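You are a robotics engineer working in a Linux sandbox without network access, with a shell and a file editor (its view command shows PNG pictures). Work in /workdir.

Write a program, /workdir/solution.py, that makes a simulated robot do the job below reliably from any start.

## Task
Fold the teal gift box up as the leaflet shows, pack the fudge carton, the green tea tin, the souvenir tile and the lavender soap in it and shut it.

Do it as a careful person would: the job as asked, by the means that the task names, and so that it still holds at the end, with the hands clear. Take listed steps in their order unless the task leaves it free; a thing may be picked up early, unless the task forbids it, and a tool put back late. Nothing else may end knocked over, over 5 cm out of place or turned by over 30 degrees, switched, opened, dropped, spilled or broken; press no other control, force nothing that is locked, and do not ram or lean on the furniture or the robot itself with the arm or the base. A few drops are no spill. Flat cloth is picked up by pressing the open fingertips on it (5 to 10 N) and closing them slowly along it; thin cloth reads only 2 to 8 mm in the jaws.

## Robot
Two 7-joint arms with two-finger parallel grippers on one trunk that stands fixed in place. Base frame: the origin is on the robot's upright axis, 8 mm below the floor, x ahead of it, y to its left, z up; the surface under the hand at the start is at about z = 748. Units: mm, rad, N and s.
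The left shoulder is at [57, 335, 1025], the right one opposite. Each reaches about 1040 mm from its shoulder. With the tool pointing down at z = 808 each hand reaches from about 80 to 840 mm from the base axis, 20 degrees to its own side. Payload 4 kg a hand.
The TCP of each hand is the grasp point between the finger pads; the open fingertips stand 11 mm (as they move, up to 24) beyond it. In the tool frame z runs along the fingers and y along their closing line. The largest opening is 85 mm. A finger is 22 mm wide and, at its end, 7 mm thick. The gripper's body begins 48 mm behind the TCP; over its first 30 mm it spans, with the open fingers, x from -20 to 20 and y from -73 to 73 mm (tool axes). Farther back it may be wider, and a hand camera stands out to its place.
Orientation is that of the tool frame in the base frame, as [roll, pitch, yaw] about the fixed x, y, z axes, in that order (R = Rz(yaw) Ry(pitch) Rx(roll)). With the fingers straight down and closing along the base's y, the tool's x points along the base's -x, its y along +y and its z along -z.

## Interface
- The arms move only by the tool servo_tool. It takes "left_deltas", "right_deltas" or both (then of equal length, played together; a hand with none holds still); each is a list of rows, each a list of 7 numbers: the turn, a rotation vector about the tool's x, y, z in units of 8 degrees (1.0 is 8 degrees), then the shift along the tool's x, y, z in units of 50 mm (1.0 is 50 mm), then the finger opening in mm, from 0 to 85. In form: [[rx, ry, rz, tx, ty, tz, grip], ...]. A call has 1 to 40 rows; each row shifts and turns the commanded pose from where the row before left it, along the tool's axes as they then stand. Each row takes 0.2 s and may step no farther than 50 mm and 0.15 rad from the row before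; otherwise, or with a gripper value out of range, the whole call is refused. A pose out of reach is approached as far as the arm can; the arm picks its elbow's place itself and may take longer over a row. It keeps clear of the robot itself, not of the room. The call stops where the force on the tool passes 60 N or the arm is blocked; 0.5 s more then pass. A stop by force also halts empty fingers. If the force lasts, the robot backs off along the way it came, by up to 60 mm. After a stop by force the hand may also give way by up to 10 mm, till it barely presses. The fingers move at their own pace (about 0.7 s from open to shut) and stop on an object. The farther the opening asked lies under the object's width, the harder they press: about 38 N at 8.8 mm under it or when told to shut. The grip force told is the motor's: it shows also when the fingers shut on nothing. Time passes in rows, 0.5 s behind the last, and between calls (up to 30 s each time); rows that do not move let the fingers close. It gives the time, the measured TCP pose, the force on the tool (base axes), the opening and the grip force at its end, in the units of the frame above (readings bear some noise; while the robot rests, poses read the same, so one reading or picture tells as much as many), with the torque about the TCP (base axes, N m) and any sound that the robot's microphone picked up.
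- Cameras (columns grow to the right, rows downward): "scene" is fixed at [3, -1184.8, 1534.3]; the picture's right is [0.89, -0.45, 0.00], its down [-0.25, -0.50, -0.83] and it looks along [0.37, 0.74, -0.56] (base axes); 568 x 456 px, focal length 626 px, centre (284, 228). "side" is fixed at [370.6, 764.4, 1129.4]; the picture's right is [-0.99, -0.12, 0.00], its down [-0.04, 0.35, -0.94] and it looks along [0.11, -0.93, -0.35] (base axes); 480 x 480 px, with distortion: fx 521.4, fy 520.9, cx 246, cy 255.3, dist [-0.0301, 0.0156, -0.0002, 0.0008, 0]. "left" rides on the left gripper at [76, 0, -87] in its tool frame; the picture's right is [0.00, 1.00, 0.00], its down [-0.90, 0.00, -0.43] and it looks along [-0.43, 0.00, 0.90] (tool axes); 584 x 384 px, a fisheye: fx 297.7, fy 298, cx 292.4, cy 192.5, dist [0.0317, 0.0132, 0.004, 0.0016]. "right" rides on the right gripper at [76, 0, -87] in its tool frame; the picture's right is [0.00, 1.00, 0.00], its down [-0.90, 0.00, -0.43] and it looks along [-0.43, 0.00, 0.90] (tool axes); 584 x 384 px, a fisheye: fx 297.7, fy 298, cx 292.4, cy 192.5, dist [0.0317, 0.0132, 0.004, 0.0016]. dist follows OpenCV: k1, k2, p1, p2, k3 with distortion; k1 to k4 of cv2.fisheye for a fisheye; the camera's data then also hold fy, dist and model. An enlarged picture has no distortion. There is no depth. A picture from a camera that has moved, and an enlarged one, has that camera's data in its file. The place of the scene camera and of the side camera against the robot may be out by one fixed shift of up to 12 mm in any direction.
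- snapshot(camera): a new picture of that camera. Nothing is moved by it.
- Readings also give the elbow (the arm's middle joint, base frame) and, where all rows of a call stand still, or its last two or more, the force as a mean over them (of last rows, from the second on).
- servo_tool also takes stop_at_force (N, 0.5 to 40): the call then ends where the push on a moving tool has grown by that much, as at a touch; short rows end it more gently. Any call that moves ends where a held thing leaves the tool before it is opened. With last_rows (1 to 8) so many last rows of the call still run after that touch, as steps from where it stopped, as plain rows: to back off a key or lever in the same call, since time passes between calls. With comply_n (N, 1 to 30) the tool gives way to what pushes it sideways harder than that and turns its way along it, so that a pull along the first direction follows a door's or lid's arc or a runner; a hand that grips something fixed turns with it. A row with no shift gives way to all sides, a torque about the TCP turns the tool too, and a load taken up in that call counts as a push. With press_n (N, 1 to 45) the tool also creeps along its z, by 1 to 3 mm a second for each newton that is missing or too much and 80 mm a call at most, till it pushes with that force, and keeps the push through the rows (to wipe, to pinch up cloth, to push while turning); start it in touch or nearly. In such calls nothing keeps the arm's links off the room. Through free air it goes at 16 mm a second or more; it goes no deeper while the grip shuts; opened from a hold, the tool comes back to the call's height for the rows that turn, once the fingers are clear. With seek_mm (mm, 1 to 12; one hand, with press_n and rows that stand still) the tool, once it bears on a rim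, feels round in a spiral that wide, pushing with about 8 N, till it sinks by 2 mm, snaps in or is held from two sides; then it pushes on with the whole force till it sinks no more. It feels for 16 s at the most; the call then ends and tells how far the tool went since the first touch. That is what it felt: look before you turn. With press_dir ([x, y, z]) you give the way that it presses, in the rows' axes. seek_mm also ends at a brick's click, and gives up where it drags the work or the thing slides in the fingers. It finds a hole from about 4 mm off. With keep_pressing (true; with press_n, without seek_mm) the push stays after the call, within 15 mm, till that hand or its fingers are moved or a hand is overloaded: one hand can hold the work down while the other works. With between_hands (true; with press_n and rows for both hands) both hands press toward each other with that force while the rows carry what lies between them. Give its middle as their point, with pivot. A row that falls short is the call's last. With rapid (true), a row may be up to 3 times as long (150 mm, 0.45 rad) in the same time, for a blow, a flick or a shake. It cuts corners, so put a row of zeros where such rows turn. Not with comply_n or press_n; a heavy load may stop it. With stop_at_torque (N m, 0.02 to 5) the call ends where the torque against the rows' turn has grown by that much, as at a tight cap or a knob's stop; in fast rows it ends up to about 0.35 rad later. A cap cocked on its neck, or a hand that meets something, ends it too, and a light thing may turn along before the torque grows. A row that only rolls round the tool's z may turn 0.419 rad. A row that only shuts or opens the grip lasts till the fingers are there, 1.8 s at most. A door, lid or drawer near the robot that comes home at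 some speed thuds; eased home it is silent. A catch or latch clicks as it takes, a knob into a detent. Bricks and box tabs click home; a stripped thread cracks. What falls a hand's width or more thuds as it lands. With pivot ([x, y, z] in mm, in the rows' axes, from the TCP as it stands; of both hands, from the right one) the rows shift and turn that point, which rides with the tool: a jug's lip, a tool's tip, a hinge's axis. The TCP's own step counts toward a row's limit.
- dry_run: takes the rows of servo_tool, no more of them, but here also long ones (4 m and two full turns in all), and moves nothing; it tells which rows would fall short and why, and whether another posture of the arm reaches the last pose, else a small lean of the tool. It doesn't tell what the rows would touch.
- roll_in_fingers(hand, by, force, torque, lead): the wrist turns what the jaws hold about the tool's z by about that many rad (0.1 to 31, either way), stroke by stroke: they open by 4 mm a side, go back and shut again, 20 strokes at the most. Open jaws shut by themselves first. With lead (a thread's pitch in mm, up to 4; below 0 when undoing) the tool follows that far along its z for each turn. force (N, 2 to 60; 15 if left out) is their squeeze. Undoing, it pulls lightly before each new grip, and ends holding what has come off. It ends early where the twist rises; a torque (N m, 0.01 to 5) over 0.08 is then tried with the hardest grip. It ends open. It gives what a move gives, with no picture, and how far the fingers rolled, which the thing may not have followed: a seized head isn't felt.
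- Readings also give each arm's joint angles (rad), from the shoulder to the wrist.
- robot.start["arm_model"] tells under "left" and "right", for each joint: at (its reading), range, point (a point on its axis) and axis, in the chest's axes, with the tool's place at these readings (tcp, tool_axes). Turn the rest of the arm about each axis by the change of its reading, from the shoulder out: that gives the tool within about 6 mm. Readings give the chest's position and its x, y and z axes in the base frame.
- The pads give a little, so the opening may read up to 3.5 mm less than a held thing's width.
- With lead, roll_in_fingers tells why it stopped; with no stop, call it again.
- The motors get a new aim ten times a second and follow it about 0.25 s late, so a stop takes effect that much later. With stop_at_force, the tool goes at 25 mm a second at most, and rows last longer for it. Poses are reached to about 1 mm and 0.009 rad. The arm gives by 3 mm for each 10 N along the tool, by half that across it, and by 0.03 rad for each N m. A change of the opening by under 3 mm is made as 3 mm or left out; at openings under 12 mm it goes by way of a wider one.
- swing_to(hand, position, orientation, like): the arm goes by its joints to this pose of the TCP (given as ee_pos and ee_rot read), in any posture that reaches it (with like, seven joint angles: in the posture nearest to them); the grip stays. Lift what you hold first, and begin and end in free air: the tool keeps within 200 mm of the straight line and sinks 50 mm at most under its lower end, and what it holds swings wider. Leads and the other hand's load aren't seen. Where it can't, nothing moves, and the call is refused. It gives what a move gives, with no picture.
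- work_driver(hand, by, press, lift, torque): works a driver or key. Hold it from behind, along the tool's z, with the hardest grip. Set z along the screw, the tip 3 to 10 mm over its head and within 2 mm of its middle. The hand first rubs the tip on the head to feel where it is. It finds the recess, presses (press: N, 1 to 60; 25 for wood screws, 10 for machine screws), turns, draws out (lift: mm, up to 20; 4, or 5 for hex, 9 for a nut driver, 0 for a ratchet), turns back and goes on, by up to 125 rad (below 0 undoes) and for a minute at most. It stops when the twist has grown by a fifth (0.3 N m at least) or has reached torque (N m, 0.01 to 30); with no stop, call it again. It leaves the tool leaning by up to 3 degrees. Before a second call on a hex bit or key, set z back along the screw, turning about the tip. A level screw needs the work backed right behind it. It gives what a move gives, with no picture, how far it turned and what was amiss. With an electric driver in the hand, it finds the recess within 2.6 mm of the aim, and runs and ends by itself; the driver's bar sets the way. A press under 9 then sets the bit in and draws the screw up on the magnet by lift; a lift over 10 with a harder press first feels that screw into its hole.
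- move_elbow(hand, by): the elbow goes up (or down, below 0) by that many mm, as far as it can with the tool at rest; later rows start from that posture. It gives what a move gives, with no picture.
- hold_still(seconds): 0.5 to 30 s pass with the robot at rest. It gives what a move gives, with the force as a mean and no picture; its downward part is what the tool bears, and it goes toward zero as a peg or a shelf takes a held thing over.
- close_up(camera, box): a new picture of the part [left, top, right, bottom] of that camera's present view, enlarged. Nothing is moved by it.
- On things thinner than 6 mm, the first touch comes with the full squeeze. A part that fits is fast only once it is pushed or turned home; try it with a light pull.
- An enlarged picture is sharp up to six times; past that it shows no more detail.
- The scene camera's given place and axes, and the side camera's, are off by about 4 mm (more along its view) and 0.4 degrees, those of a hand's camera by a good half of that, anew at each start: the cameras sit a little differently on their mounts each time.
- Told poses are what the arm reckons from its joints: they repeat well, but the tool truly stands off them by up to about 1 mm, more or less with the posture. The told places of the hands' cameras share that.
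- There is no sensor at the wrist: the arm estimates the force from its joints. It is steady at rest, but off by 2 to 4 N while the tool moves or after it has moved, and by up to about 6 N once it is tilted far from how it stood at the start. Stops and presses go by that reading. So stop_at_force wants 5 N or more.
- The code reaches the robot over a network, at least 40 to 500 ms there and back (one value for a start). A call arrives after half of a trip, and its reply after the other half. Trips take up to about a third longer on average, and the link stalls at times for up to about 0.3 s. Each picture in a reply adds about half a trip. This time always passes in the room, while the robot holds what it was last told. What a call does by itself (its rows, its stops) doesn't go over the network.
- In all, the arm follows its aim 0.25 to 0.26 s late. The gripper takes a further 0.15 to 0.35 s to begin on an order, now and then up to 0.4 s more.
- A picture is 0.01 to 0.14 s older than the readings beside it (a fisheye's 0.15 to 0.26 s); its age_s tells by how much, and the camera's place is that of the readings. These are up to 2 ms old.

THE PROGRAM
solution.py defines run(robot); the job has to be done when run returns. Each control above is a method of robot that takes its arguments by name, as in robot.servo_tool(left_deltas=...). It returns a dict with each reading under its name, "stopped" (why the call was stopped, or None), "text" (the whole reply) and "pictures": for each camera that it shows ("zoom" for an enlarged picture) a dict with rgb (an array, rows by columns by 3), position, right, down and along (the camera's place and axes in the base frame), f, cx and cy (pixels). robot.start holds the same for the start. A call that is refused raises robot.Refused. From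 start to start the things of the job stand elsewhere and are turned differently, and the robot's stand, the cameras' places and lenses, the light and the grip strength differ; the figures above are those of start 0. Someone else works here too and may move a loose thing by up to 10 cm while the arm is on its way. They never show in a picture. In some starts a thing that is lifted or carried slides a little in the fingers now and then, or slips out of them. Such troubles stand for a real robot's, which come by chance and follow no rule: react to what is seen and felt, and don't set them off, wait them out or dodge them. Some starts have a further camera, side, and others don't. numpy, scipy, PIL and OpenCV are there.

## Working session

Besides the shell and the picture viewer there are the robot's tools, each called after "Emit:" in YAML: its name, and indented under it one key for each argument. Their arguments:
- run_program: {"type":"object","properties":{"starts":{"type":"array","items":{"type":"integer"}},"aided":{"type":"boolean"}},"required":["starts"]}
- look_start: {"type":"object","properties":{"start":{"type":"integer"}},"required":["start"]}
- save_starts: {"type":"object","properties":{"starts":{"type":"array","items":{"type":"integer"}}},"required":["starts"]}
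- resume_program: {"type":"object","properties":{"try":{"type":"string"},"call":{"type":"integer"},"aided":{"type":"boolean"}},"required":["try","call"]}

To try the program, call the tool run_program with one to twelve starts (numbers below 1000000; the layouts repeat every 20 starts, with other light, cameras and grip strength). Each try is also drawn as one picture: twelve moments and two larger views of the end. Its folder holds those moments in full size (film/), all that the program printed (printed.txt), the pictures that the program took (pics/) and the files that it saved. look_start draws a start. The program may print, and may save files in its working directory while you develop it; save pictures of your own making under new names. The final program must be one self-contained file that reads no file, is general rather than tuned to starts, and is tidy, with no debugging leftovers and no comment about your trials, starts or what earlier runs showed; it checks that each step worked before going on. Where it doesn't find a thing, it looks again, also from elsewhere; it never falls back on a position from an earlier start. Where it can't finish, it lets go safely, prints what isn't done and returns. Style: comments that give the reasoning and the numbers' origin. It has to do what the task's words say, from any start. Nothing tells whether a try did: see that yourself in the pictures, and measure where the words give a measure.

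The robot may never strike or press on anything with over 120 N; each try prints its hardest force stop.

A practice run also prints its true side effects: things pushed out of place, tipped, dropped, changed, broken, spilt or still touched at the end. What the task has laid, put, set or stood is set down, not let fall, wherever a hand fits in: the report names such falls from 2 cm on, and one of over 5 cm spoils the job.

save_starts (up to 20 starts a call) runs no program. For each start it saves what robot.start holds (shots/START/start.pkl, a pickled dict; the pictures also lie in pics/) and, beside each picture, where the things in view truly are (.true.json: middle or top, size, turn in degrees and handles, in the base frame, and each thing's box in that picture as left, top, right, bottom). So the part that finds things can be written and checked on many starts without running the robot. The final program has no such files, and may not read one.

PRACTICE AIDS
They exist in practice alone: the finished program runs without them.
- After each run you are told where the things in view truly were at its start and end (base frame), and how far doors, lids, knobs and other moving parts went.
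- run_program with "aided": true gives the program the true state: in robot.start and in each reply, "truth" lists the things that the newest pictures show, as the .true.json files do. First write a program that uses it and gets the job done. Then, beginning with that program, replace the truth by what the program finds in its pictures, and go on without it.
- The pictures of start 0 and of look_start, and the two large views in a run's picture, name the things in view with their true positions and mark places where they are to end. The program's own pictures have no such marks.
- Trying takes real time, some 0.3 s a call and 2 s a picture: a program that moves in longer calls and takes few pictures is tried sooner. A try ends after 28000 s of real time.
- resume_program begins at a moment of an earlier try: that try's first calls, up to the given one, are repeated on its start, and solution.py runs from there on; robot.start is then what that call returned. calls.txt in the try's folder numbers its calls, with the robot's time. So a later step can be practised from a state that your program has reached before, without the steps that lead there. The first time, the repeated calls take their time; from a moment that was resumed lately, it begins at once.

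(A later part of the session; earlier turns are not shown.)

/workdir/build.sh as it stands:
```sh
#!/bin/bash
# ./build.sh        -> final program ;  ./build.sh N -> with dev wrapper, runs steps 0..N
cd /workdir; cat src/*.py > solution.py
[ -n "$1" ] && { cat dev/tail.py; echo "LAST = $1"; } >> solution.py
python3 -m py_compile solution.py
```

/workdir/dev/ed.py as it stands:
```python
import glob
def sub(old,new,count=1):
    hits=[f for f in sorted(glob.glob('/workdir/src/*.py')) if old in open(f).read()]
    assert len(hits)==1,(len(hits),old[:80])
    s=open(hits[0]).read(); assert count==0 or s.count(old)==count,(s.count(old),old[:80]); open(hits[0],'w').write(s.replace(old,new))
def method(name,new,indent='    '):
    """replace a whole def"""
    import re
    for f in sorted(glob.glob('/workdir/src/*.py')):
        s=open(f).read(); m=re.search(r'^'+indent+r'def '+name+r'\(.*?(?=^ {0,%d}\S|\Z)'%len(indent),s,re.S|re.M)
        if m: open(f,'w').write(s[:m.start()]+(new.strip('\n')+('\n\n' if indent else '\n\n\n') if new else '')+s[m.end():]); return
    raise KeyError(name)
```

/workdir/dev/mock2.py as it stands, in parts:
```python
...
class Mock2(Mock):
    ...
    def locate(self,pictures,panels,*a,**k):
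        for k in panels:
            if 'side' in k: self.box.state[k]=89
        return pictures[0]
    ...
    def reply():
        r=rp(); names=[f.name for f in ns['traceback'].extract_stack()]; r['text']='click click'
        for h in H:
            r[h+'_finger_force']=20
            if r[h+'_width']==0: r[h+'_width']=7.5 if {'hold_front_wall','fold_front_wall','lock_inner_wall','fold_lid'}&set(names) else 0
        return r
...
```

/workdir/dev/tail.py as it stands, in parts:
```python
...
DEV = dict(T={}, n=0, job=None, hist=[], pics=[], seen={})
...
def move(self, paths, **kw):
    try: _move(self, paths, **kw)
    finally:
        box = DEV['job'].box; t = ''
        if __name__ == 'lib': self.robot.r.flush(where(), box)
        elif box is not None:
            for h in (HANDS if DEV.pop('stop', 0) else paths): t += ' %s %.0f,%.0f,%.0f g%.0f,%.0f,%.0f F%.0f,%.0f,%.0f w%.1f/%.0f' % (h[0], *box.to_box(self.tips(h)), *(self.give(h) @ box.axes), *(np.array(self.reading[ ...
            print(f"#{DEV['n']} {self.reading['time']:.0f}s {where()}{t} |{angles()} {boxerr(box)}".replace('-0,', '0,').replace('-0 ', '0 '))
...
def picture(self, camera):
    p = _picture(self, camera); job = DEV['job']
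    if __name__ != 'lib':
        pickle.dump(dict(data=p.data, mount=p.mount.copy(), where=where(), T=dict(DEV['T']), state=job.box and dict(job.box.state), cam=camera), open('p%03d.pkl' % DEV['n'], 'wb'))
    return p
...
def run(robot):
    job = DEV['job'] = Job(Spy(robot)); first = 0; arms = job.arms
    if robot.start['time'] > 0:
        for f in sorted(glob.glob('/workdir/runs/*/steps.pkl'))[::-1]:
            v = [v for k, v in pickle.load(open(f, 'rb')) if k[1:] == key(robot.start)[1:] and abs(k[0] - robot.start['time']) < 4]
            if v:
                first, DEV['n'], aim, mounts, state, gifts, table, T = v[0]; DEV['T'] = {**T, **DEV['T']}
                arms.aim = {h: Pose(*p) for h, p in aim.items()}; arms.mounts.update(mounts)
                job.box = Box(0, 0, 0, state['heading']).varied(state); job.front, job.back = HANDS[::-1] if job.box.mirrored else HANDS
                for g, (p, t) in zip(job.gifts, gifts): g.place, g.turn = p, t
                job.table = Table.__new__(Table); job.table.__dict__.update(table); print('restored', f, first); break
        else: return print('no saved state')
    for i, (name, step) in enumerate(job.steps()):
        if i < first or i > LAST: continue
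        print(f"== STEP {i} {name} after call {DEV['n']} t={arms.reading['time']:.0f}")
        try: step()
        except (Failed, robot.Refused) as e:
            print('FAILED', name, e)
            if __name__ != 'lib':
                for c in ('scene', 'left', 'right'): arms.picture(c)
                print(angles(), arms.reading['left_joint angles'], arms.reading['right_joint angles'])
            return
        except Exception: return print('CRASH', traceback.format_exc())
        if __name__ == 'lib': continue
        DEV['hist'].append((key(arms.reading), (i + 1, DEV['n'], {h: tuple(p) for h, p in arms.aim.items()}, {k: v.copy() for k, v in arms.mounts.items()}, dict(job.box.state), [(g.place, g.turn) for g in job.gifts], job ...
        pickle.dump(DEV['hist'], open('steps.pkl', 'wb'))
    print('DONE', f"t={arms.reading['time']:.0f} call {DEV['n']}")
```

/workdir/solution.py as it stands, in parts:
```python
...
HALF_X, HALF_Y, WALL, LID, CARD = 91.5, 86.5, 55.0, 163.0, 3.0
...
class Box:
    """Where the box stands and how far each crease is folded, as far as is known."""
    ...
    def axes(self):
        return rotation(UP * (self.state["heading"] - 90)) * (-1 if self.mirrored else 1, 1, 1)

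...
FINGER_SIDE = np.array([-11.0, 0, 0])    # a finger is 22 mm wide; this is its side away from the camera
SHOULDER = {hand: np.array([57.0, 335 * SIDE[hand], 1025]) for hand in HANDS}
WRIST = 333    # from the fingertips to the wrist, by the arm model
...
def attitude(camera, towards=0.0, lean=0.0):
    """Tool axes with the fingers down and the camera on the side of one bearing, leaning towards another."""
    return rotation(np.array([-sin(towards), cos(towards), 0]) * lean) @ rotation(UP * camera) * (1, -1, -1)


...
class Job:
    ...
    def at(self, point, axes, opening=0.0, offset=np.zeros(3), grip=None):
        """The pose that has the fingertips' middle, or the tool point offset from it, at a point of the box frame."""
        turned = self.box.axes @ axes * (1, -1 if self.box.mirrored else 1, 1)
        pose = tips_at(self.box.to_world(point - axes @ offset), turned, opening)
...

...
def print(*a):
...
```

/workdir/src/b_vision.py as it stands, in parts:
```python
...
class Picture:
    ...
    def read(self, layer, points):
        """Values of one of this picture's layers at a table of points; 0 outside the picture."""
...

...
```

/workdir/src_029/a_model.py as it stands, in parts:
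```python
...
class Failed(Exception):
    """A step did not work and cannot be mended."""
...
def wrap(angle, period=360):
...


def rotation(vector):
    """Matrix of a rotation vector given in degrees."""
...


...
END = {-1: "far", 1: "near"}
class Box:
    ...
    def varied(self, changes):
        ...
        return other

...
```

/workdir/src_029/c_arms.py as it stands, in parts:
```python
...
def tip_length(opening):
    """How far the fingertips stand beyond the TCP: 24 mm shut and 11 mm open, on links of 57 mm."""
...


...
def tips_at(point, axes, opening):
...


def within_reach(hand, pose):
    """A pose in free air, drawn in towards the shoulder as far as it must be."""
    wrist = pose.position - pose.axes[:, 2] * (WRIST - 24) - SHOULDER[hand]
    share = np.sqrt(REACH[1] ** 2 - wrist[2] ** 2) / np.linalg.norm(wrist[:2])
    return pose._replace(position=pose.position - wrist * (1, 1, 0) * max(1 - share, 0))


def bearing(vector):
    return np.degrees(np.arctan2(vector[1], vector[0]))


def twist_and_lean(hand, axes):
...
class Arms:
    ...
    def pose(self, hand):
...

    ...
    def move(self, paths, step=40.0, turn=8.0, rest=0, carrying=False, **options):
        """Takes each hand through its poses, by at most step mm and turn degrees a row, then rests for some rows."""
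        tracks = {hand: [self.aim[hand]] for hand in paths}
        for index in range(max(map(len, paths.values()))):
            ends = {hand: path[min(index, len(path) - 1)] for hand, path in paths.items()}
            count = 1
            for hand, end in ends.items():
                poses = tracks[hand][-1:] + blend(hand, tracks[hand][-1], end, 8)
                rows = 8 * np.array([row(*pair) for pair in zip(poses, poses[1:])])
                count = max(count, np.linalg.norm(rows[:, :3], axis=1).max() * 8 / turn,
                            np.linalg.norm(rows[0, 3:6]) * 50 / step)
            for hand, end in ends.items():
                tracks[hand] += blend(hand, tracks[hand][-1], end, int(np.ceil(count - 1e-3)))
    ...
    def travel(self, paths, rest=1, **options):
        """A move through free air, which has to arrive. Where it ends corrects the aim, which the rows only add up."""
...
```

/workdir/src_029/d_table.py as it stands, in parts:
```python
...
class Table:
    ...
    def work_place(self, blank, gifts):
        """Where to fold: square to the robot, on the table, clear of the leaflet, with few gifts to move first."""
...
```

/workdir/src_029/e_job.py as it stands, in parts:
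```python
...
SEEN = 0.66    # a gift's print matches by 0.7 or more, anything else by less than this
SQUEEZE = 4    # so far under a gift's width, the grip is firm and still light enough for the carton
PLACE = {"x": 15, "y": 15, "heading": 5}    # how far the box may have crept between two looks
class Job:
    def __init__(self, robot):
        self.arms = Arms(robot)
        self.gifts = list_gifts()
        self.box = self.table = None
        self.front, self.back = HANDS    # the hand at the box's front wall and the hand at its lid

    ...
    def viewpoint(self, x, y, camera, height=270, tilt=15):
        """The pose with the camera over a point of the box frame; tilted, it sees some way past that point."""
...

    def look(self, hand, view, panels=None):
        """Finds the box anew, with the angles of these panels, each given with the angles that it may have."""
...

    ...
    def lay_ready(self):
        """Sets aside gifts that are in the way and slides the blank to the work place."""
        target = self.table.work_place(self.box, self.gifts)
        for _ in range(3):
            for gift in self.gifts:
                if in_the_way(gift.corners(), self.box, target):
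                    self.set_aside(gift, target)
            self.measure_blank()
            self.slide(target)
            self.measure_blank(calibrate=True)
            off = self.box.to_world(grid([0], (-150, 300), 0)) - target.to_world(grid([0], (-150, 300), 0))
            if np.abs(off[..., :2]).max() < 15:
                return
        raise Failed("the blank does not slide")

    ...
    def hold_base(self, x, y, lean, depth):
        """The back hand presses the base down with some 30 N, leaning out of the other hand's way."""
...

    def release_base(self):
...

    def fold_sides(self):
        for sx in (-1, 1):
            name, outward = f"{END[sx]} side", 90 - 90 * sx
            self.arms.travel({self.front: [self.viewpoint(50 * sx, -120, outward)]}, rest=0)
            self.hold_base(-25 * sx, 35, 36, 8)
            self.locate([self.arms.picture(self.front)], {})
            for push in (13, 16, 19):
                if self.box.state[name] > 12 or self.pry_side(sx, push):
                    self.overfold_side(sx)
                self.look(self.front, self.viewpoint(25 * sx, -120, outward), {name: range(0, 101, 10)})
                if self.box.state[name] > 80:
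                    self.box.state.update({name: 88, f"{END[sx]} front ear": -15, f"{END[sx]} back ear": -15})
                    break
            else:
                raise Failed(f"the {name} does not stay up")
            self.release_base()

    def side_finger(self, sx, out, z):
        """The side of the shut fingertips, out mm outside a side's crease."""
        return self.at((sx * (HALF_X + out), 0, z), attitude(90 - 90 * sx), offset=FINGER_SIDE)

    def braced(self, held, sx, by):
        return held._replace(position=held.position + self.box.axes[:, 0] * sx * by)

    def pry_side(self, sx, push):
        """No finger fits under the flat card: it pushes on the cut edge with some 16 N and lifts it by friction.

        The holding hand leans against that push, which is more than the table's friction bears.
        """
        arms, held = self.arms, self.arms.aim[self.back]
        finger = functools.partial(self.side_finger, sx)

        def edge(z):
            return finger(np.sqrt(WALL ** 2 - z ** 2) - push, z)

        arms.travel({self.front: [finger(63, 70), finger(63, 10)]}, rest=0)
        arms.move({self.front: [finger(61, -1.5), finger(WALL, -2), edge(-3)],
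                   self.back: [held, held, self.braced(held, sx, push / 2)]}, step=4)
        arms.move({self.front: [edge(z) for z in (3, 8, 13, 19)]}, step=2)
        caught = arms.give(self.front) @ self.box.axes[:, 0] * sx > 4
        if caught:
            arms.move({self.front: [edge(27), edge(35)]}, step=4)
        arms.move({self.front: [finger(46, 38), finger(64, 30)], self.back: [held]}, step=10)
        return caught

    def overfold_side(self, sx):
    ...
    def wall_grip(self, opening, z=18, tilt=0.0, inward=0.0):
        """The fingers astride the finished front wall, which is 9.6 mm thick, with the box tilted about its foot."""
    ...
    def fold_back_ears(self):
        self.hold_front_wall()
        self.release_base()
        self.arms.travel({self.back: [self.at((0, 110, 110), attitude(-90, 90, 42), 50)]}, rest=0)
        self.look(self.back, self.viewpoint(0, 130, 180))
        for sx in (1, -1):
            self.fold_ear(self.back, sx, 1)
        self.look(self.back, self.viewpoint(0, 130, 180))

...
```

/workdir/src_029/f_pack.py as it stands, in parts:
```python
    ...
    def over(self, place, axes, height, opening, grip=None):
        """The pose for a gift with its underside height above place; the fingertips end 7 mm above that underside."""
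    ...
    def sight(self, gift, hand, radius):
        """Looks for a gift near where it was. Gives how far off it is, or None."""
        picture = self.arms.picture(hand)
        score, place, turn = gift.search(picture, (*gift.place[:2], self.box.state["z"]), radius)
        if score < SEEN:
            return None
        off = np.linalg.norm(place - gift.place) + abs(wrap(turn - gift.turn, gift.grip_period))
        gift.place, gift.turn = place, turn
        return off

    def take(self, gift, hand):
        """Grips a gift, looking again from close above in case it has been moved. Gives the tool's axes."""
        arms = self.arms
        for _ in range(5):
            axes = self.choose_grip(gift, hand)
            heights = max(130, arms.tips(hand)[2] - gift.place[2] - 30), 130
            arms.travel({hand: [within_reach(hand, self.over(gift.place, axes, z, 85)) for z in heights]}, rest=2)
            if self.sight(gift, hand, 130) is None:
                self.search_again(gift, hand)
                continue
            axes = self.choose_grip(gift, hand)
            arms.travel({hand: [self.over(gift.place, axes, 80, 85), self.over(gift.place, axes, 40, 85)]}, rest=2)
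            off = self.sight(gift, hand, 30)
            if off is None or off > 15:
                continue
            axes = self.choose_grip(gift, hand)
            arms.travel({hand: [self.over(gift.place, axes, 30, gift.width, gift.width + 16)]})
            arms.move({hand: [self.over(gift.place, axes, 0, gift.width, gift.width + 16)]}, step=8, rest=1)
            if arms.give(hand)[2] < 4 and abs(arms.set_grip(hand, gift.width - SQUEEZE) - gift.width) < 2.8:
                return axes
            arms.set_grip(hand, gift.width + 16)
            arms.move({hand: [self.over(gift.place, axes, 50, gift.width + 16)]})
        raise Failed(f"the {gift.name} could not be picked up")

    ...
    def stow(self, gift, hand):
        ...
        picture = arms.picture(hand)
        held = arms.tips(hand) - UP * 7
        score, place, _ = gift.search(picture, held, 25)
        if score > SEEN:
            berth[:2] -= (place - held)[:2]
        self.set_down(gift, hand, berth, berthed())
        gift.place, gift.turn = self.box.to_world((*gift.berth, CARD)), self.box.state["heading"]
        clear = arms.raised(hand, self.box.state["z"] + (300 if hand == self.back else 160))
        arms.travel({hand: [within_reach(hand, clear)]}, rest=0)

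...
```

```bash
cd /workdir && grep -h -E 'slide:' runs/029_start{4,5,10}/log.txt | cut -c1-170 | awk 'NR%5==4||NR%5==3'; for s in 11 12 5 10 14; do echo "## $s"; grep -E 'pry_side:(869|871)|FIT.*fold_sides:842|click|lock_inner_wall:97[37]|FIT.*985' runs/029_start$s/log.txt | cut -c1-150; done; python3 - <<'E'
import sys; sys.path[:0]=['/workdir']
from solution import *
import builtins
b=Box(532.6,103.8,747,-88.6); j=Job.__new__(Job); j.box=b; sx=-1
def finger(out, ahead, hook=25, lean=36.5 - 3.5 * sx, z=165):
    towards = -90 + sx * hook
    return j.at((sx * (87 + out), HALF_Y - ahead, z), attitude(towards + 90 * sx, towards, lean),offset=FINGER_SIDE)
for p in (finger(40, 130, 10, 30, 150), finger(66, 40), finger(62, -14)): builtins.print(np.linalg.norm(p.position-p.axes[:,2]*(WRIST-24)-SHOULDER['left']))
E
```

```text
#26 58s slide:808 l 104,-155,0 g-1,0,7 F2,1,15 w0.0/26 r -98,317,0 g0,0,7 F2,2,13 w0.0/27 | true(0,0,1 0.4°)
#27 63s slide:817 l 104,-154,0 g-1,1,1 F-3,3,1 w0.0/26 r -98,317,0 g0,0,0 F0,0,2 w0.0/27 | true(-1,0,1 0.0°)
#38 59s slide:808 l 105,-155,1 g0,0,8 F5,0,14 w0.0/30 r -98,317,1 g0,0,8 F5,2,14 w0.0/30 | true(1,0,1 -0.3°)
#39 65s slide:817 l 105,-153,0 g0,2,1 F-1,-1,3 w0.0/30 r -97,315,1 g1,-1,1 F2,-1,3 w0.0/30 | true(-1,1,0 0.0°)
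#26 62s slide:808 l 105,-155,-1 g0,0,6 F3,-1,17 w0.0/19 r -99,316,0 g-1,0,7 F4,1,11 w0.0/19 | true(-1,0,-1 -0.3°)
#27 67s slide:817 l 103,-153,0 g-2,2,1 F0,2,4 w0.0/20 r -98,316,0 g0,-1,1 F2,-1,0 w0.0/19 | true(-1,-1,0 0.0°)
## 11
#52 82s pry_side:869 l -156,-1,1 g-11,-1,4 F-17,2,0 w0.0/15 r 23,35,9 g4,-1,17 F10,5,42 w44.5/11 | fs=1 true(1,0,0 0.0°)
#53 86s pry_side:871 l -151,-1,23 g-9,-1,4 F-14,0,2 w0.0/15 | fs=26 true(2,0,0 0.0°)
  FIT #61 fold_sides:842 n=112 x=440.5 y=21.8 h=-89.7 fs=86.8 true(0,-0,0 -0.3°) 
#68 124s pry_side:869 l 156,0,0 g11,0,3 F21,-2,11 w0.0/14 r -27,34,10 g-7,-1,17 F-3,4,33 w43.9/8 | true(-1,0,0 -0.2°)
#69 128s pry_side:871 l 149,-2,17 g8,-2,-2 F14,-2,-1 w0.0/15 | ns=18 true(-5,-1,0 -1.2°)
  FIT #77 fold_sides:842 n=92 x=446.9 y=23.1 h=-90.3 ns=100.0 true(1,0,0 -0.7°) 
#121 258s lock_inner_wall:973 l -1,-78,10 g-1,-1,1 F-1,-2,2 w9.2/26 | iw=109 fs=89 wt=71 true(1,5,0 -0.3°)
   NOTE heard: click, click
#122 260s lock_inner_wall:977 l -1,-82,13 g-1,0,4 F2,-2,4 w10.8/24 | iw=101 wt=80 true(0,1,0 -0.3° t1)
  FIT #127 lock_inner_wall:985 n=89 x=449.6 y=25.1 h=-91.2 fw=88.3 true(-0,1,0 0.2°) 
## 12
#52 89s pry_side:869 r -157,-1,2 g-12,-1,5 F-19,0,0 w0.0/14 l 24,35,9 g5,-1,16 F11,5,40 w44.3/12 | fs=2 true(0,-1,0 -0.6°)
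#53 92s pry_side:871 r -152,-2,24 g-10,-2,5 F-16,-1,1 w0.0/15 | fs=25 true(0,-1,0 -0.6°)
  FIT #61 fold_sides:842 n=129 x=439.4 y=-42.1 h=85.1 fs=88.5 true(0,0,0 -0.1°) 
#68 133s pry_side:869 r 157,0,0 g12,0,3 F21,-1,10 w0.0/16 l -26,35,9 g-6,0,17 F-2,3,32 w43.1/8 | true(-1,0,0 -0.3°)
#69 136s pry_side:871 r 150,-2,19 g8,-2,0 F14,-2,-2 w0.0/15 | ns=19 true(-5,-1,0 0.7°)
  FIT #77 fold_sides:842 n=99 x=443.8 y=-43.4 h=85.7 ns=100.0 true(-0,0,0 0.3°) 
#121 265s lock_inner_wall:973 r 0,-79,10 g0,-2,1 F-1,-3,0 w16.1/25 | fw=89 iw=99 wt=73 true(0,1,0 -0.1°)
   NOTE heard: click, click
#122 268s lock_inner_wall:977 r 0,-83,11 g0,0,2 F-1,-2,2 w11.2/25 | fw=90 iw=101 wt=80 true(0,1,0 -0.1° t1)
  FIT #127 lock_inner_wall:985 n=90 x=443.1 y=-45.7 h=84.7 fw=88.3 true(-2,2,0 0.3°) 
## 5
#52 90s pry_side:869 l -156,-3,2 g-11,-3,5 F-17,-1,1 w0.0/27 r 23,35,9 g4,-1,17 F13,7,36 w43.2/11 | fs=2 true(1,-1,0 0.4°)
#53 94s pry_side:871 l -141,0,19 g0,0,0 F0,-1,-1 w0.0/24 | fs=0 true(1,-2,0 0.4°)
  FIT #56 fold_sides:842 n=118 x=500.7 y=40.8 h=-85.6 fs=-0.6 true(1,-0,-0 -0.4°) 
#58 103s pry_side:869 l -156,-3,2 g-14,-3,5 F-19,-1,0 w0.0/27 r 23,34,9 g5,-3,17 F13,6,36 w42.8/10 | fs=2 true(1,-1,0 0.6°)
#59 106s pry_side:871 l -138,0,19 g0,0,0 F1,-2,-1 w0.0/19 | true(2,-1,0 0.6°)
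  FIT #62 fold_sides:842 n=116 x=499.7 y=42.1 h=-84.9 fs=1.7 true(1,0,-0 -0.1°) 
#64 116s pry_side:869 l -155,-4,4 g-16,-4,7 F-22,0,1 w0.0/27 r 22,34,9 g7,-4,17 F14,3,35 w42.8/10 | fs=6 true(2,-1,0 0.9°)
#65 119s pry_side:871 l -148,-4,26 g-12,-4,7 F-16,-3,3 w0.0/27 | fs=30 true(3,-1,0 0.9°)
  FIT #73 fold_sides:842 n=84 x=497.9 y=43.6 h=-83.7 fs=86.1 true(-0,-0,-0 -0.3°) 
#80 159s pry_side:869 l 155,0,0 g10,0,3 F19,-4,6 w0.0/26 r -24,34,9 g-7,0,17 F-2,3,28 w42.4/7 | true(-3,-1,0 -0.6°)
#81 162s pry_side:871 l 150,-1,19 g8,0,0 F15,-3,0 w0.0/27 | ns=20 true(-5,0,0 -0.6°)
  FIT #89 fold_sides:842 n=91 x=505.0 y=43.8 h=-84.1 ns=87.4 true(0,-0,-0 0.1°) 
#133 294s lock_inner_wall:973 l -1,-78,10 g-1,-1,1 F-1,-4,3 w9.2/37 | iw=110 fs=89 wt=70 true(-1,5,0 0.0°)
#134 296s lock_inner_wall:977 l -1,-81,13 g-1,2,4 F0,-1,7 w10.4/37 | iw=104 wt=76 true(-1,3,0 0.0° t1)
#135 299s lock_inner_wall:977 l -1,-82,13 g-1,1,4 F0,-4,6 w10.0/36 | bw=1 iw=102 wt=78 true(-1,2,0 0.0° t1)
   NOTE heard: click, click
#136 302s lock_inner_wall:977 l -2,-82,13 g-2,1,3 F1,-4,7 w10.0/36 | iw=101 wt=80 true(-1,2,0 0.0° t1)
  FIT #141 lock_inner_wall:985 n=77 x=509.1 y=45.2 h=-84.5 fw=88.5 true(-1,1,-0 -0.5°) 
## 10
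#40 97s pry_side:869 l -158,-1,2 g-13,-1,5 F-18,2,-1 w0.0/14 r 23,35,9 g4,-1,16 F9,3,40 w44.5/8 | fs=1 true(-1,0,0 0.2°)
#41 100s pry_side:871 l -152,-1,24 g-10,-2,5 F-14,-1,2 w0.0/14 | fs=26 true(0,-1,0 0.2°)
  FIT #49 fold_sides:842 n=89 x=410.4 y=22.0 h=-85.7 fs=88.2 true(0,-0,-0 -0.3°) 
#56 145s pry_side:869 l 153,-1,-1 g9,-1,2 F18,0,4 w0.0/14 r -27,34,9 g-7,-1,16 F-2,3,34 w43.7/8 | true(-3,-1,0 -0.1°)
#57 149s pry_side:871 l 149,-2,19 g7,-1,0 F15,-2,0 w0.0/14 | ns=21 true(-4,-1,0 -0.1°)
  FIT #65 fold_sides:842 n=94 x=414.8 y=23.4 h=-85.9 ns=100.0 true(-0,0,-0 -0.1°) 
#109 300s lock_inner_wall:973 l 0,-79,9 g0,-3,0 F2,-4,2 w17.6/24 | fw=89 iw=96 wt=75 true(0,0,0 0.4°)
   NOTE heard: click, click
#110 302s lock_inner_wall:977 l -1,-82,12 g-1,0,3 F2,-2,5 w10.9/24 | bw=2 fw=90 iw=100 wt=80 true(-1,2,0 -0.6° t1)
  FIT #115 lock_inner_wall:985 n=79 x=417.6 y=26.1 h=-86.1 fw=88.3 true(-2,1,-0 0.1°) 
## 14
#40 92s pry_side:869 l -157,-2,2 g-12,-2,5 F-19,1,0 w0.0/18 r 23,34,9 g4,-1,16 F12,6,37 w44.4/11 | fs=2 true(1,-1,0 0.4°)
#41 96s pry_side:871 l -151,-2,25 g-9,-2,6 F-15,0,4 w0.0/18 | fs=26 true(1,-1,0 0.4°)
  FIT #49 fold_sides:842 n=98 x=480.5 y=62.7 h=-89.9 fs=88.1 true(0,-0,0 -0.1°) 
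#56 138s pry_side:869 l 156,1,0 g11,1,3 F23,0,16 w0.0/18 r -25,33,9 g-7,-1,17 F-1,3,30 w42.7/7 | true(-1,-1,0 0.1°)
#57 142s pry_side:871 l 149,-1,17 g8,0,-2 F15,0,-1 w0.0/18 | ns=18 true(-5,-2,0 0.1°)
  FIT #65 fold_sides:842 n=102 x=487.2 y=63.4 h=-90.5 ns=100.0 true(0,-1,0 0.5°) 
#109 283s lock_inner_wall:973 l -1,-83,10 g-1,-6,1 F0,-3,4 w9.1/28 | iw=109 wt=71 true(-1,0,0 0.2°)
   NOTE heard: click, click
#110 286s lock_inner_wall:977 l -1,-83,12 g-1,0,3 F0,0,5 w10.8/28 | fw=90 iw=101 wt=80 true(-1,0,0 0.2° t1)
  FIT #115 lock_inner_wall:985 n=86 x=488.0 y=67.1 h=-89.7 fw=88.3 true(-2,1,0 -0.3°) 
657.5028816243749
743.8068737086261
749.1223989157887
```

```bash
cd /workdir && PYTHONPATH=dev python3 - <<'E'
from ed import *
method('within_reach','''
def within_reach(hand, pose):
    """The pose leaned about its fingertips, if need be, till the wrist is 8 mm inside the elbow's stops."""
    tips, axes = pose.position + pose.axes[:, 2] * tip_length(pose.grip), pose.axes
    for _ in range(6):
        arm = tips - axes[:, 2] * (WRIST - tip_length(0) + tip_length(pose.grip)) - SHOULDER[hand]
        length = np.linalg.norm(arm)
        excess = length - np.clip(length, 252, 727)
        axes = rotation(np.cross(axes[:, 2], arm / length) * np.degrees(excess / WRIST)) @ axes
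    return tips_at(tips, axes, pose.grip)
''',indent='')
sub('ends = {hand: path[min(index, len(path) - 1)] for hand, path in paths.items()}','ends = {hand: within_reach(hand, path[min(index, len(path) - 1)]) for hand, path in paths.items()}')
sub('[within_reach(hand, self.over(gift.place, axes, z, 85)) for z in heights]','[self.over(gift.place, axes, height, 85) for height in heights]')
sub('[within_reach(hand, clear)]','[clear]')
method('fold_sides','''
    def fold_sides(self):
        for sx in (-1, 1):
            name, outward = f"{END[sx]} side", 90 - 90 * sx
            self.arms.travel({self.front: [self.viewpoint(50 * sx, -120, outward)]}, rest=0)
            self.hold_base(-25 * sx, 35, 36, 8)
            self.locate([self.arms.picture(self.front)], {})
            for push in (17, 20, 23, 26, 28):
                if self.box.state[name] > 60 or self.pry_side(sx, push):
                    self.overfold_side(sx)
                    angles = range(0, 101, 10)
                else:
                    angles = [0]
                self.look(self.front, self.viewpoint(25 * sx, -120, outward), {name: angles})
                if self.box.state[name] > 80:
                    break
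            else:
                raise Failed(f"the {name} does not stay up")
            # Folded over so far, a side bends its ears outward a little against the flat walls.
            self.box.state.update({name: 88, f"{END[sx]} front ear": -15, f"{END[sx]} back ear": -15})
            self.release_base()
''')
sub('self.braced(held, sx, push / 2)','self.braced(held, sx, 0.7 * push)')
sub('with some 16 N and','with 20 N or more and')
sub('''        if score < SEEN:
            return None
        off = np.linalg.norm(place - gift.place) + abs(wrap(turn - gift.turn, gift.grip_period))
''','''        if score < STILL_THERE:
            return None
        off = np.linalg.norm(place - gift.place) + abs(wrap(turn - gift.turn, gift.grip_period))
        if score < SEEN and off > 8:
            return None
''')
sub('''SQUEEZE = 4''','''STILL_THERE = 0.5    # under a glare, this much will do for a gift that lies just where it was
SQUEEZE = 4''')
sub('''        target = self.table.work_place(self.box, self.gifts)
''','''        target = self.work_place = self.table.work_place(self.box, self.gifts)
''')
sub('self.box = self.table = None','self.box = self.table = self.work_place = None')
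sub('''        self.look(self.back, self.viewpoint(0, 130, 180))
        for sx in (1, -1):
''','''        # The pushes have made the box creep; the hand at its front wall takes it back.
        self.box.state.update({key: self.work_place.state[key] for key in PLACE})
        self.arms.move({self.front: [self.wall_grip(0, 17)], self.back: [self.viewpoint(0, 130, 180)]})
        self.look(self.back, self.viewpoint(0, 130, 180))
        for sx in (1, -1):
''')
s=open('dev/tail.py').read()
s=s.replace("job.table.__dict__.update(table);","job.table.__dict__.update(table); job.work_place = job.box.varied(table.get('wp', {}));")
s=s.replace("job.table.__dict__, dict(DEV['T'])","{**job.table.__dict__, 'wp': job.work_place.state if job.work_place else {}}, dict(DEV['T'])")
open('dev/tail.py','w').write(s)
E
./build.sh 9; python3 dev/mock2.py 0 1 2 3 9 16 19 2>&1 | grep -v -E 'set_down.*box=.*foll|leaf=' | tail -50
```

```text
######### 0
work place [460, 50, -90] park ['fudge carton', 'souvenir tile']
FAILED laying the blank ready the fudge carton could not be picked up
######### 1
work place [490, -40, 86] park ['fudge carton']
FAILED laying the blank ready the fudge carton could not be picked up
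######### 2
work place [510, 120, -82] park ['souvenir tile', 'lavender soap']
FAILED laying the blank ready the souvenir tile could not be picked up
######### 3
work place [490, 70, -90] park []
FAILED packing the gifts the fudge carton could not be picked up
######### 9
work place [510, 100, -86] park ['souvenir tile']
FAILED laying the blank ready the souvenir tile could not be picked up
######### 16
work place [510, 60, -86] park ['green tea tin', 'souvenir tile']
FAILED laying the blank ready the green tea tin could not be picked up
######### 19
work place [490, -70, 90] park []
FAILED packing the gifts the fudge carton could not be picked up
```

```bash
cd /workdir && sed -i "s/^            r\[h+'_finger_force'\]=20/            r[h+'_finger_force']=20\n            if r[h+'_width'] in (38,48,46,40) and 'take' in names: r[h+'_width']+=3.5/" dev/mock2.py; for s in 0 1 2 3 9 16 19; do (python3 dev/mock2.py $s 2>&1 | grep -v -E 'set_down.*box=.*foll|leaf=' > tmp/mk$s.txt &) ; done; sleep 100; cat tmp/mk{0,1,2,3,9,16,19}.txt; nproc
```

```text
######### 0
work place [460, 50, -90] park ['fudge carton', 'souvenir tile']
   !! fold_wing:1074 joint=5.7(left:q7)
DONE t=538 call 255
######### 1
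work place [490, -40, 86] park ['fudge carton']
DONE t=529 call 246
######### 2
work place [510, 120, -82] park ['souvenir tile', 'lavender soap']
DONE t=546 call 256
######### 3
work place [490, 70, -90] park []
DONE t=494 call 235
######### 9
work place [510, 100, -86] park ['souvenir tile']
DONE t=522 call 245
######### 16
work place [510, 60, -86] park ['green tea tin', 'souvenir tile']
DONE t=538 call 255
######### 19
work place [490, -70, 90] park []
DONE t=529 call 246
2
```

Emit:
run_program:
  starts: [100,101,102,103,106,108,109,113,115,116,118,119]
  aided: true

```text
start 100: the program ran to its end; ended at 704 s after 281 calls; force stops 0; side effects: none; picture: runs/030_start100/film.png
truly, at the start (base frame, mm): teal gift box middle [434.0, -49.0, 748.0], turned -175.0 degrees; fudge carton middle [442.0, 276.0, 757.0], turned -109.0 degrees; teal gift box inside top [434.0, -51.0, 750.0], turned -175.0 degrees; green tea tin middle [688.0, 128.0, 757.0], turned 38.0 degrees; souvenir tile middle [597.0, 207.0, 755.0], turned 145.0 degrees; lavender soap middle [480.0, -574.0, 757.0], turned -66.0 degrees; teal gift box lid middle [452.0, -272.0, 748.0], turned to 0.0 degrees (shut 90.0, open 0.0); teal gift box back wall middle [443.0, -163.0, 748.0], turned to -0.0 degrees (shut 90.0, open 0.0); teal gift box left lid wing middle [560.0, -267.0, 748.0], turned to 0.0 degrees (shut 90.0, open 0.0); teal gift box left back ear middle [561.0, -152.0, 748.0], turned to 0.0 degrees (shut 90.0, open 0.0); teal gift box inner wall middle [419.0, 126.0, 748.0], turned to -0.0 degrees (shut 90.0, open 0.0); teal gift box wall top middle [422.0, 95.0, 748.0], turned to -0.0 degrees (shut 90.0, open 0.0); teal gift box lid flap middle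 [460.0, -376.0, 748.0], turned to 0.0 degrees (shut 90.0, open 0.0); teal gift box right lid wing middle [344.0, -284.0, 748.0], turned to 0.0 degrees (shut 90.0, open 0.0); teal gift box front wall middle [424.0, 65.0, 748.0], turned to -0.0 degrees (shut 90.0, open 0.0); teal gift box right back ear middle [324.0, -171.0, 748.0], turned to 0.0 degrees (shut 90.0, open 0.0)
truly, at the end (base frame, mm): teal gift box middle [474.0, 65.0, 748.0], turned -179.0 degrees; fudge carton middle [438.0, 87.0, 760.0], turned -89.0 degrees; teal gift box inside top [474.0, 63.0, 750.0], turned -179.0 degrees; green tea tin middle [508.0, 99.0, 760.0], turned 1.0 degrees; souvenir tile middle [442.0, 15.0, 758.0], turned 91.0 degrees; lavender soap middle [509.0, 32.0, 760.0], turned 91.0 degrees; teal gift box wall top middle [472.0, 148.0, 804.0], turned to 83.3 degrees (shut 90.0, open 0.0); teal gift box front wall middle [472.0, 152.0, 776.0], turned to 89.5 degrees (shut 90.0, open 0.0); teal gift box right front ear middle [410.0, 147.0, 776.0], turned to 89.6 degrees (shut 90.0, open 0.0); teal gift box inner wall middle [472.0, 145.0, 777.0], turned to 95.9 degrees (shut 90.0, open 0.0); teal gift box lid flap middle [472.0, 140.0, 776.0], turned to 86.2 degrees (shut 90.0, open 0.0); teal gift box left front ear middle [534.0, 149.0, 776.0], turned to 89.6 degrees (shut 90.0, open 0.0); teal gift box lid middle [474.0, 58.0, 801.0], turned to 93.7 degrees (shut 90.0, open 0.0); teal gift box right lid wing middle [388.0, 59.0, 780.0], turned to 94.2 degrees (shut 90.0, open 0.0); teal gift box right side middle [382.0, 63.0, 776.0], turned to 89.5 degrees (shut 90.0, open 0.0); teal gift box left lid wing middle [558.0, 62.0, 780.0], turned to 96.1 degrees (shut 90.0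, open 0.0)
truly, parts that move: teal gift box lid turns from 90 (shut) to 0 (open) degrees: 0 at the start, -1 to 93.7 on the way, 93.7 at the end; teal gift box back wall turns from 90 (shut) to 0 (open) degrees: -0 at the start, -0.2 to 90.5 on the way, 87.8 at the end; teal gift box left lid wing turns from 90 (shut) to 0 (open) degrees: 0 at the start, 0 to 162.7 on the way, 96.1 at the end; teal gift box left back ear turns from 90 (shut) to 0 (open) degrees: 0 at the start, -37.9 to 143.5 on the way, 89.5 at the end; teal gift box inner wall turns from 90 (shut) to 0 (open) degrees: -0 at the start, -3.6 to 109.4 on the way, 95.9 at the end; teal gift box wall top turns from 90 (shut) to 0 (open) degrees: -0 at the start, -0 to 98.4 on the way, 83.3 at the end; teal gift box lid flap turns from 90 (shut) to 0 (open) degrees: 0 at the start, -1.1 to 112 on the way, 86.2 at the end; teal gift box right lid wing turns from 90 (shut) to 0 (open) degrees: 0 at the start, 0 to 159.6 on the way, 94.2 at the end

start 101: the program ran to its end; ended at 661 s after 262 calls; force stops 0; side effects: none; picture: runs/030_start101/film.png
truly, at the start (base frame, mm): teal gift box middle [506.0, 10.0, 741.0], turned -32.0 degrees; fudge carton middle [444.0, 251.0, 750.0], turned -154.0 degrees; teal gift box inside top [506.0, 12.0, 743.0], turned -32.0 degrees; green tea tin middle [638.0, 411.0, 750.0], turned -131.0 degrees; souvenir tile middle [729.0, 382.0, 748.0], turned -27.0 degrees; lavender soap middle [514.0, -341.0, 750.0], turned -43.0 degrees; teal gift box right front ear middle [546.0, -148.0, 741.0], turned to -0.0 degrees (shut 90.0, open 0.0); teal gift box right side middle [606.0, -53.0, 741.0], turned to 0.0 degrees (shut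 90.0, open 0.0); teal gift box front wall middle [445.0, -86.0, 741.0], turned to -0.0 degrees (shut 90.0, open 0.0); teal gift box wall top middle [428.0, -113.0, 741.0], turned to -0.0 degrees (shut 90.0, open 0.0); teal gift box inner wall middle [412.0, -138.0, 741.0], turned to -0.0 degrees (shut 90.0, open 0.0); teal gift box right back ear middle [666.0, 42.0, 741.0], turned to 0.0 degrees (shut 90.0, open 0.0); teal gift box back wall middle [566.0, 107.0, 741.0], turned to -0.0 degrees (shut 90.0, open 0.0); teal gift box left front ear middle [345.0, -22.0, 741.0], turned to -0.0 degrees (shut 90.0, open 0.0); teal gift box left side middle [405.0, 74.0, 741.0], turned to 0.0 degrees (shut 90.0, open 0.0); teal gift box left lid wing middle [535.0, 260.0, 741.0], turned to 0.0 degrees (shut 90.0, open 0.0)
truly, at the end (base frame, mm): teal gift box middle [453.0, -46.0, 741.0], turned -1.0 degrees; fudge carton middle [413.0, -69.0, 753.0], turned 89.0 degrees; teal gift box inside top [453.0, -44.0, 743.0], turned -1.0 degrees; green tea tin middle [484.0, -80.0, 753.0], turned 164.0 degrees; souvenir tile middle [419.0, 3.0, 751.0], turned -91.0 degrees; lavender soap middle [491.0, -14.0, 753.0], turned 88.0 degrees; teal gift box wall top middle [452.0, -129.0, 797.0], turned to 83.8 degrees (shut 90.0, open 0.0); teal gift box front wall middle [452.0, -133.0, 769.0], turned to 89.5 degrees (shut 90.0, open 0.0); teal gift box inner wall middle [452.0, -126.0, 770.0], turned to 95.4 degrees (shut 90.0, open 0.0); teal gift box left front ear middle [389.0, -129.0, 769.0], turned to 89.6 degrees (shut 90.0, open 0.0); teal gift box lid flap middle [452.0, -121.0, 770.0], turned to 86.5 degrees (shut 90.0, open 0.0); teal gift box right front ear middle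 [514.0, -130.0, 769.0], turned to 89.6 degrees (shut 90.0, open 0.0); teal gift box lid middle [453.0, -39.0, 794.0], turned to 93.4 degrees (shut 90.0, open 0.0); teal gift box back wall middle [454.0, 42.0, 769.0], turned to 87.9 degrees (shut 90.0, open 0.0); teal gift box left back ear middle [391.0, 38.0, 769.0], turned to 89.5 degrees (shut 90.0, open 0.0); teal gift box left lid wing middle [368.0, -41.0, 773.0], turned to 94.8 degrees (shut 90.0, open 0.0)
truly, parts that move: teal gift box right front ear turns from 90 (shut) to 0 (open) degrees: -0 at the start, -27.9 to 143 on the way, 89.6 at the end; teal gift box right side turns from 90 (shut) to 0 (open) degrees: 0 at the start, 0 to 146.9 on the way, 89.5 at the end; teal gift box front wall turns from 90 (shut) to 0 (open) degrees: -0 at the start, -0 to 90.5 on the way, 89.5 at the end; teal gift box wall top turns from 90 (shut) to 0 (open) degrees: -0 at the start, -0 to 98.3 on the way, 83.8 at the end; teal gift box inner wall turns from 90 (shut) to 0 (open) degrees: -0 at the start, -3 to 109.4 on the way, 95.4 at the end; teal gift box right back ear turns from 90 (shut) to 0 (open) degrees: 0 at the start, -27.9 to 143 on the way, 89.5 at the end; teal gift box back wall turns from 90 (shut) to 0 (open) degrees: -0 at the start, -0 to 90.5 on the way, 87.9 at the end; teal gift box left front ear turns from 90 (shut) to 0 (open) degrees: -0 at the start, -31 to 146.9 on the way, 89.6 at the end

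start 102: the program ran to its end; ended at 580 s after 261 calls; force stops 0; side effects: none; picture: runs/030_start102/film.png
truly, at the start (base frame, mm): teal gift box middle [601.0, 192.0, 746.0], turned 160.0 degrees; fudge carton middle [510.0, 465.0, 755.0], turned 54.0 degrees; teal gift box inside top [601.0, 190.0, 748.0], turned 160.0 degrees; green tea tin middle [740.0, 444.0, 755.0], turned 133.0 degrees; souvenir tile middle [461.0, 359.0, 753.0], turned 177.0 degrees; lavender soap middle [674.0, -229.0, 755.0], turned -112.0 degrees; teal gift box right front ear middle [528.0, 338.0, 746.0], turned to -0.0 degrees (shut 90.0, open 0.0); teal gift box right lid wing middle [422.0, 16.0, 746.0], turned to 0.0 degrees (shut 90.0, open 0.0); teal gift box inner wall middle [662.0, 357.0, 746.0], turned to -0.0 degrees (shut 90.0, open 0.0); teal gift box wall top middle [651.0, 328.0, 746.0], turned to -0.0 degrees (shut 90.0, open 0.0); teal gift box lid flap middle [489.0, -116.0, 746.0], turned to 0.0 degrees (shut 90.0, open 0.0); teal gift box front wall middle [641.0, 299.0, 746.0], turned to -0.0 degrees (shut 90.0, open 0.0); teal gift box lid middle [525.0, -18.0, 746.0], turned to 0.0 degrees (shut 90.0, open 0.0); teal gift box right side middle [490.0, 233.0, 746.0], turned to 0.0 degrees (shut 90.0, open 0.0); teal gift box right back ear middle [451.0, 127.0, 746.0], turned to 0.0 degrees (shut 90.0, open 0.0); teal gift box back wall middle [562.0, 84.0, 746.0], turned to -0.0 degrees (shut 90.0, open 0.0)
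truly, at the end (base frame, mm): teal gift box middle [479.0, 75.0, 746.0], turned 180.0 degrees; fudge carton middle [442.0, 99.0, 758.0], turned -91.0 degrees; teal gift box inside top [479.0, 73.0, 748.0], turned 180.0 degrees; green tea tin middle [512.0, 108.0, 758.0], turned 74.0 degrees; souvenir tile middle [445.0, 26.0, 756.0], turned 90.0 degrees; lavender soap middle [514.0, 41.0, 758.0], turned -90.0 degrees; teal gift box wall top middle [480.0, 158.0, 802.0], turned to 83.6 degrees (shut 90.0, open 0.0); teal gift box right front ear middle [418.0, 159.0, 774.0], turned to 89.6 degrees (shut 90.0, open 0.0); teal gift box front wall middle [480.0, 162.0, 774.0], turned to 89.5 degrees (shut 90.0, open 0.0); teal gift box inner wall middle [480.0, 155.0, 775.0], turned to 95.6 degrees (shut 90.0, open 0.0); teal gift box lid flap middle [480.0, 150.0, 773.0], turned to 85.9 degrees (shut 90.0, open 0.0); teal gift box left front ear middle [542.0, 158.0, 774.0], turned to 89.6 degrees (shut 90.0, open 0.0); teal gift box lid middle [479.0, 68.0, 799.0], turned to 93.9 degrees (shut 90.0, open 0.0); teal gift box right side middle [388.0, 76.0, 774.0], turned to 89.6 degrees (shut 90.0, open 0.0); teal gift box right lid wing middle [394.0, 71.0, 777.0], turned to 94.9 degrees (shut 90.0, open 0.0); teal gift box left lid wing middle [564.0, 70.0, 778.0], turned to 96.7 degrees (shut 90.0, open 0.0)
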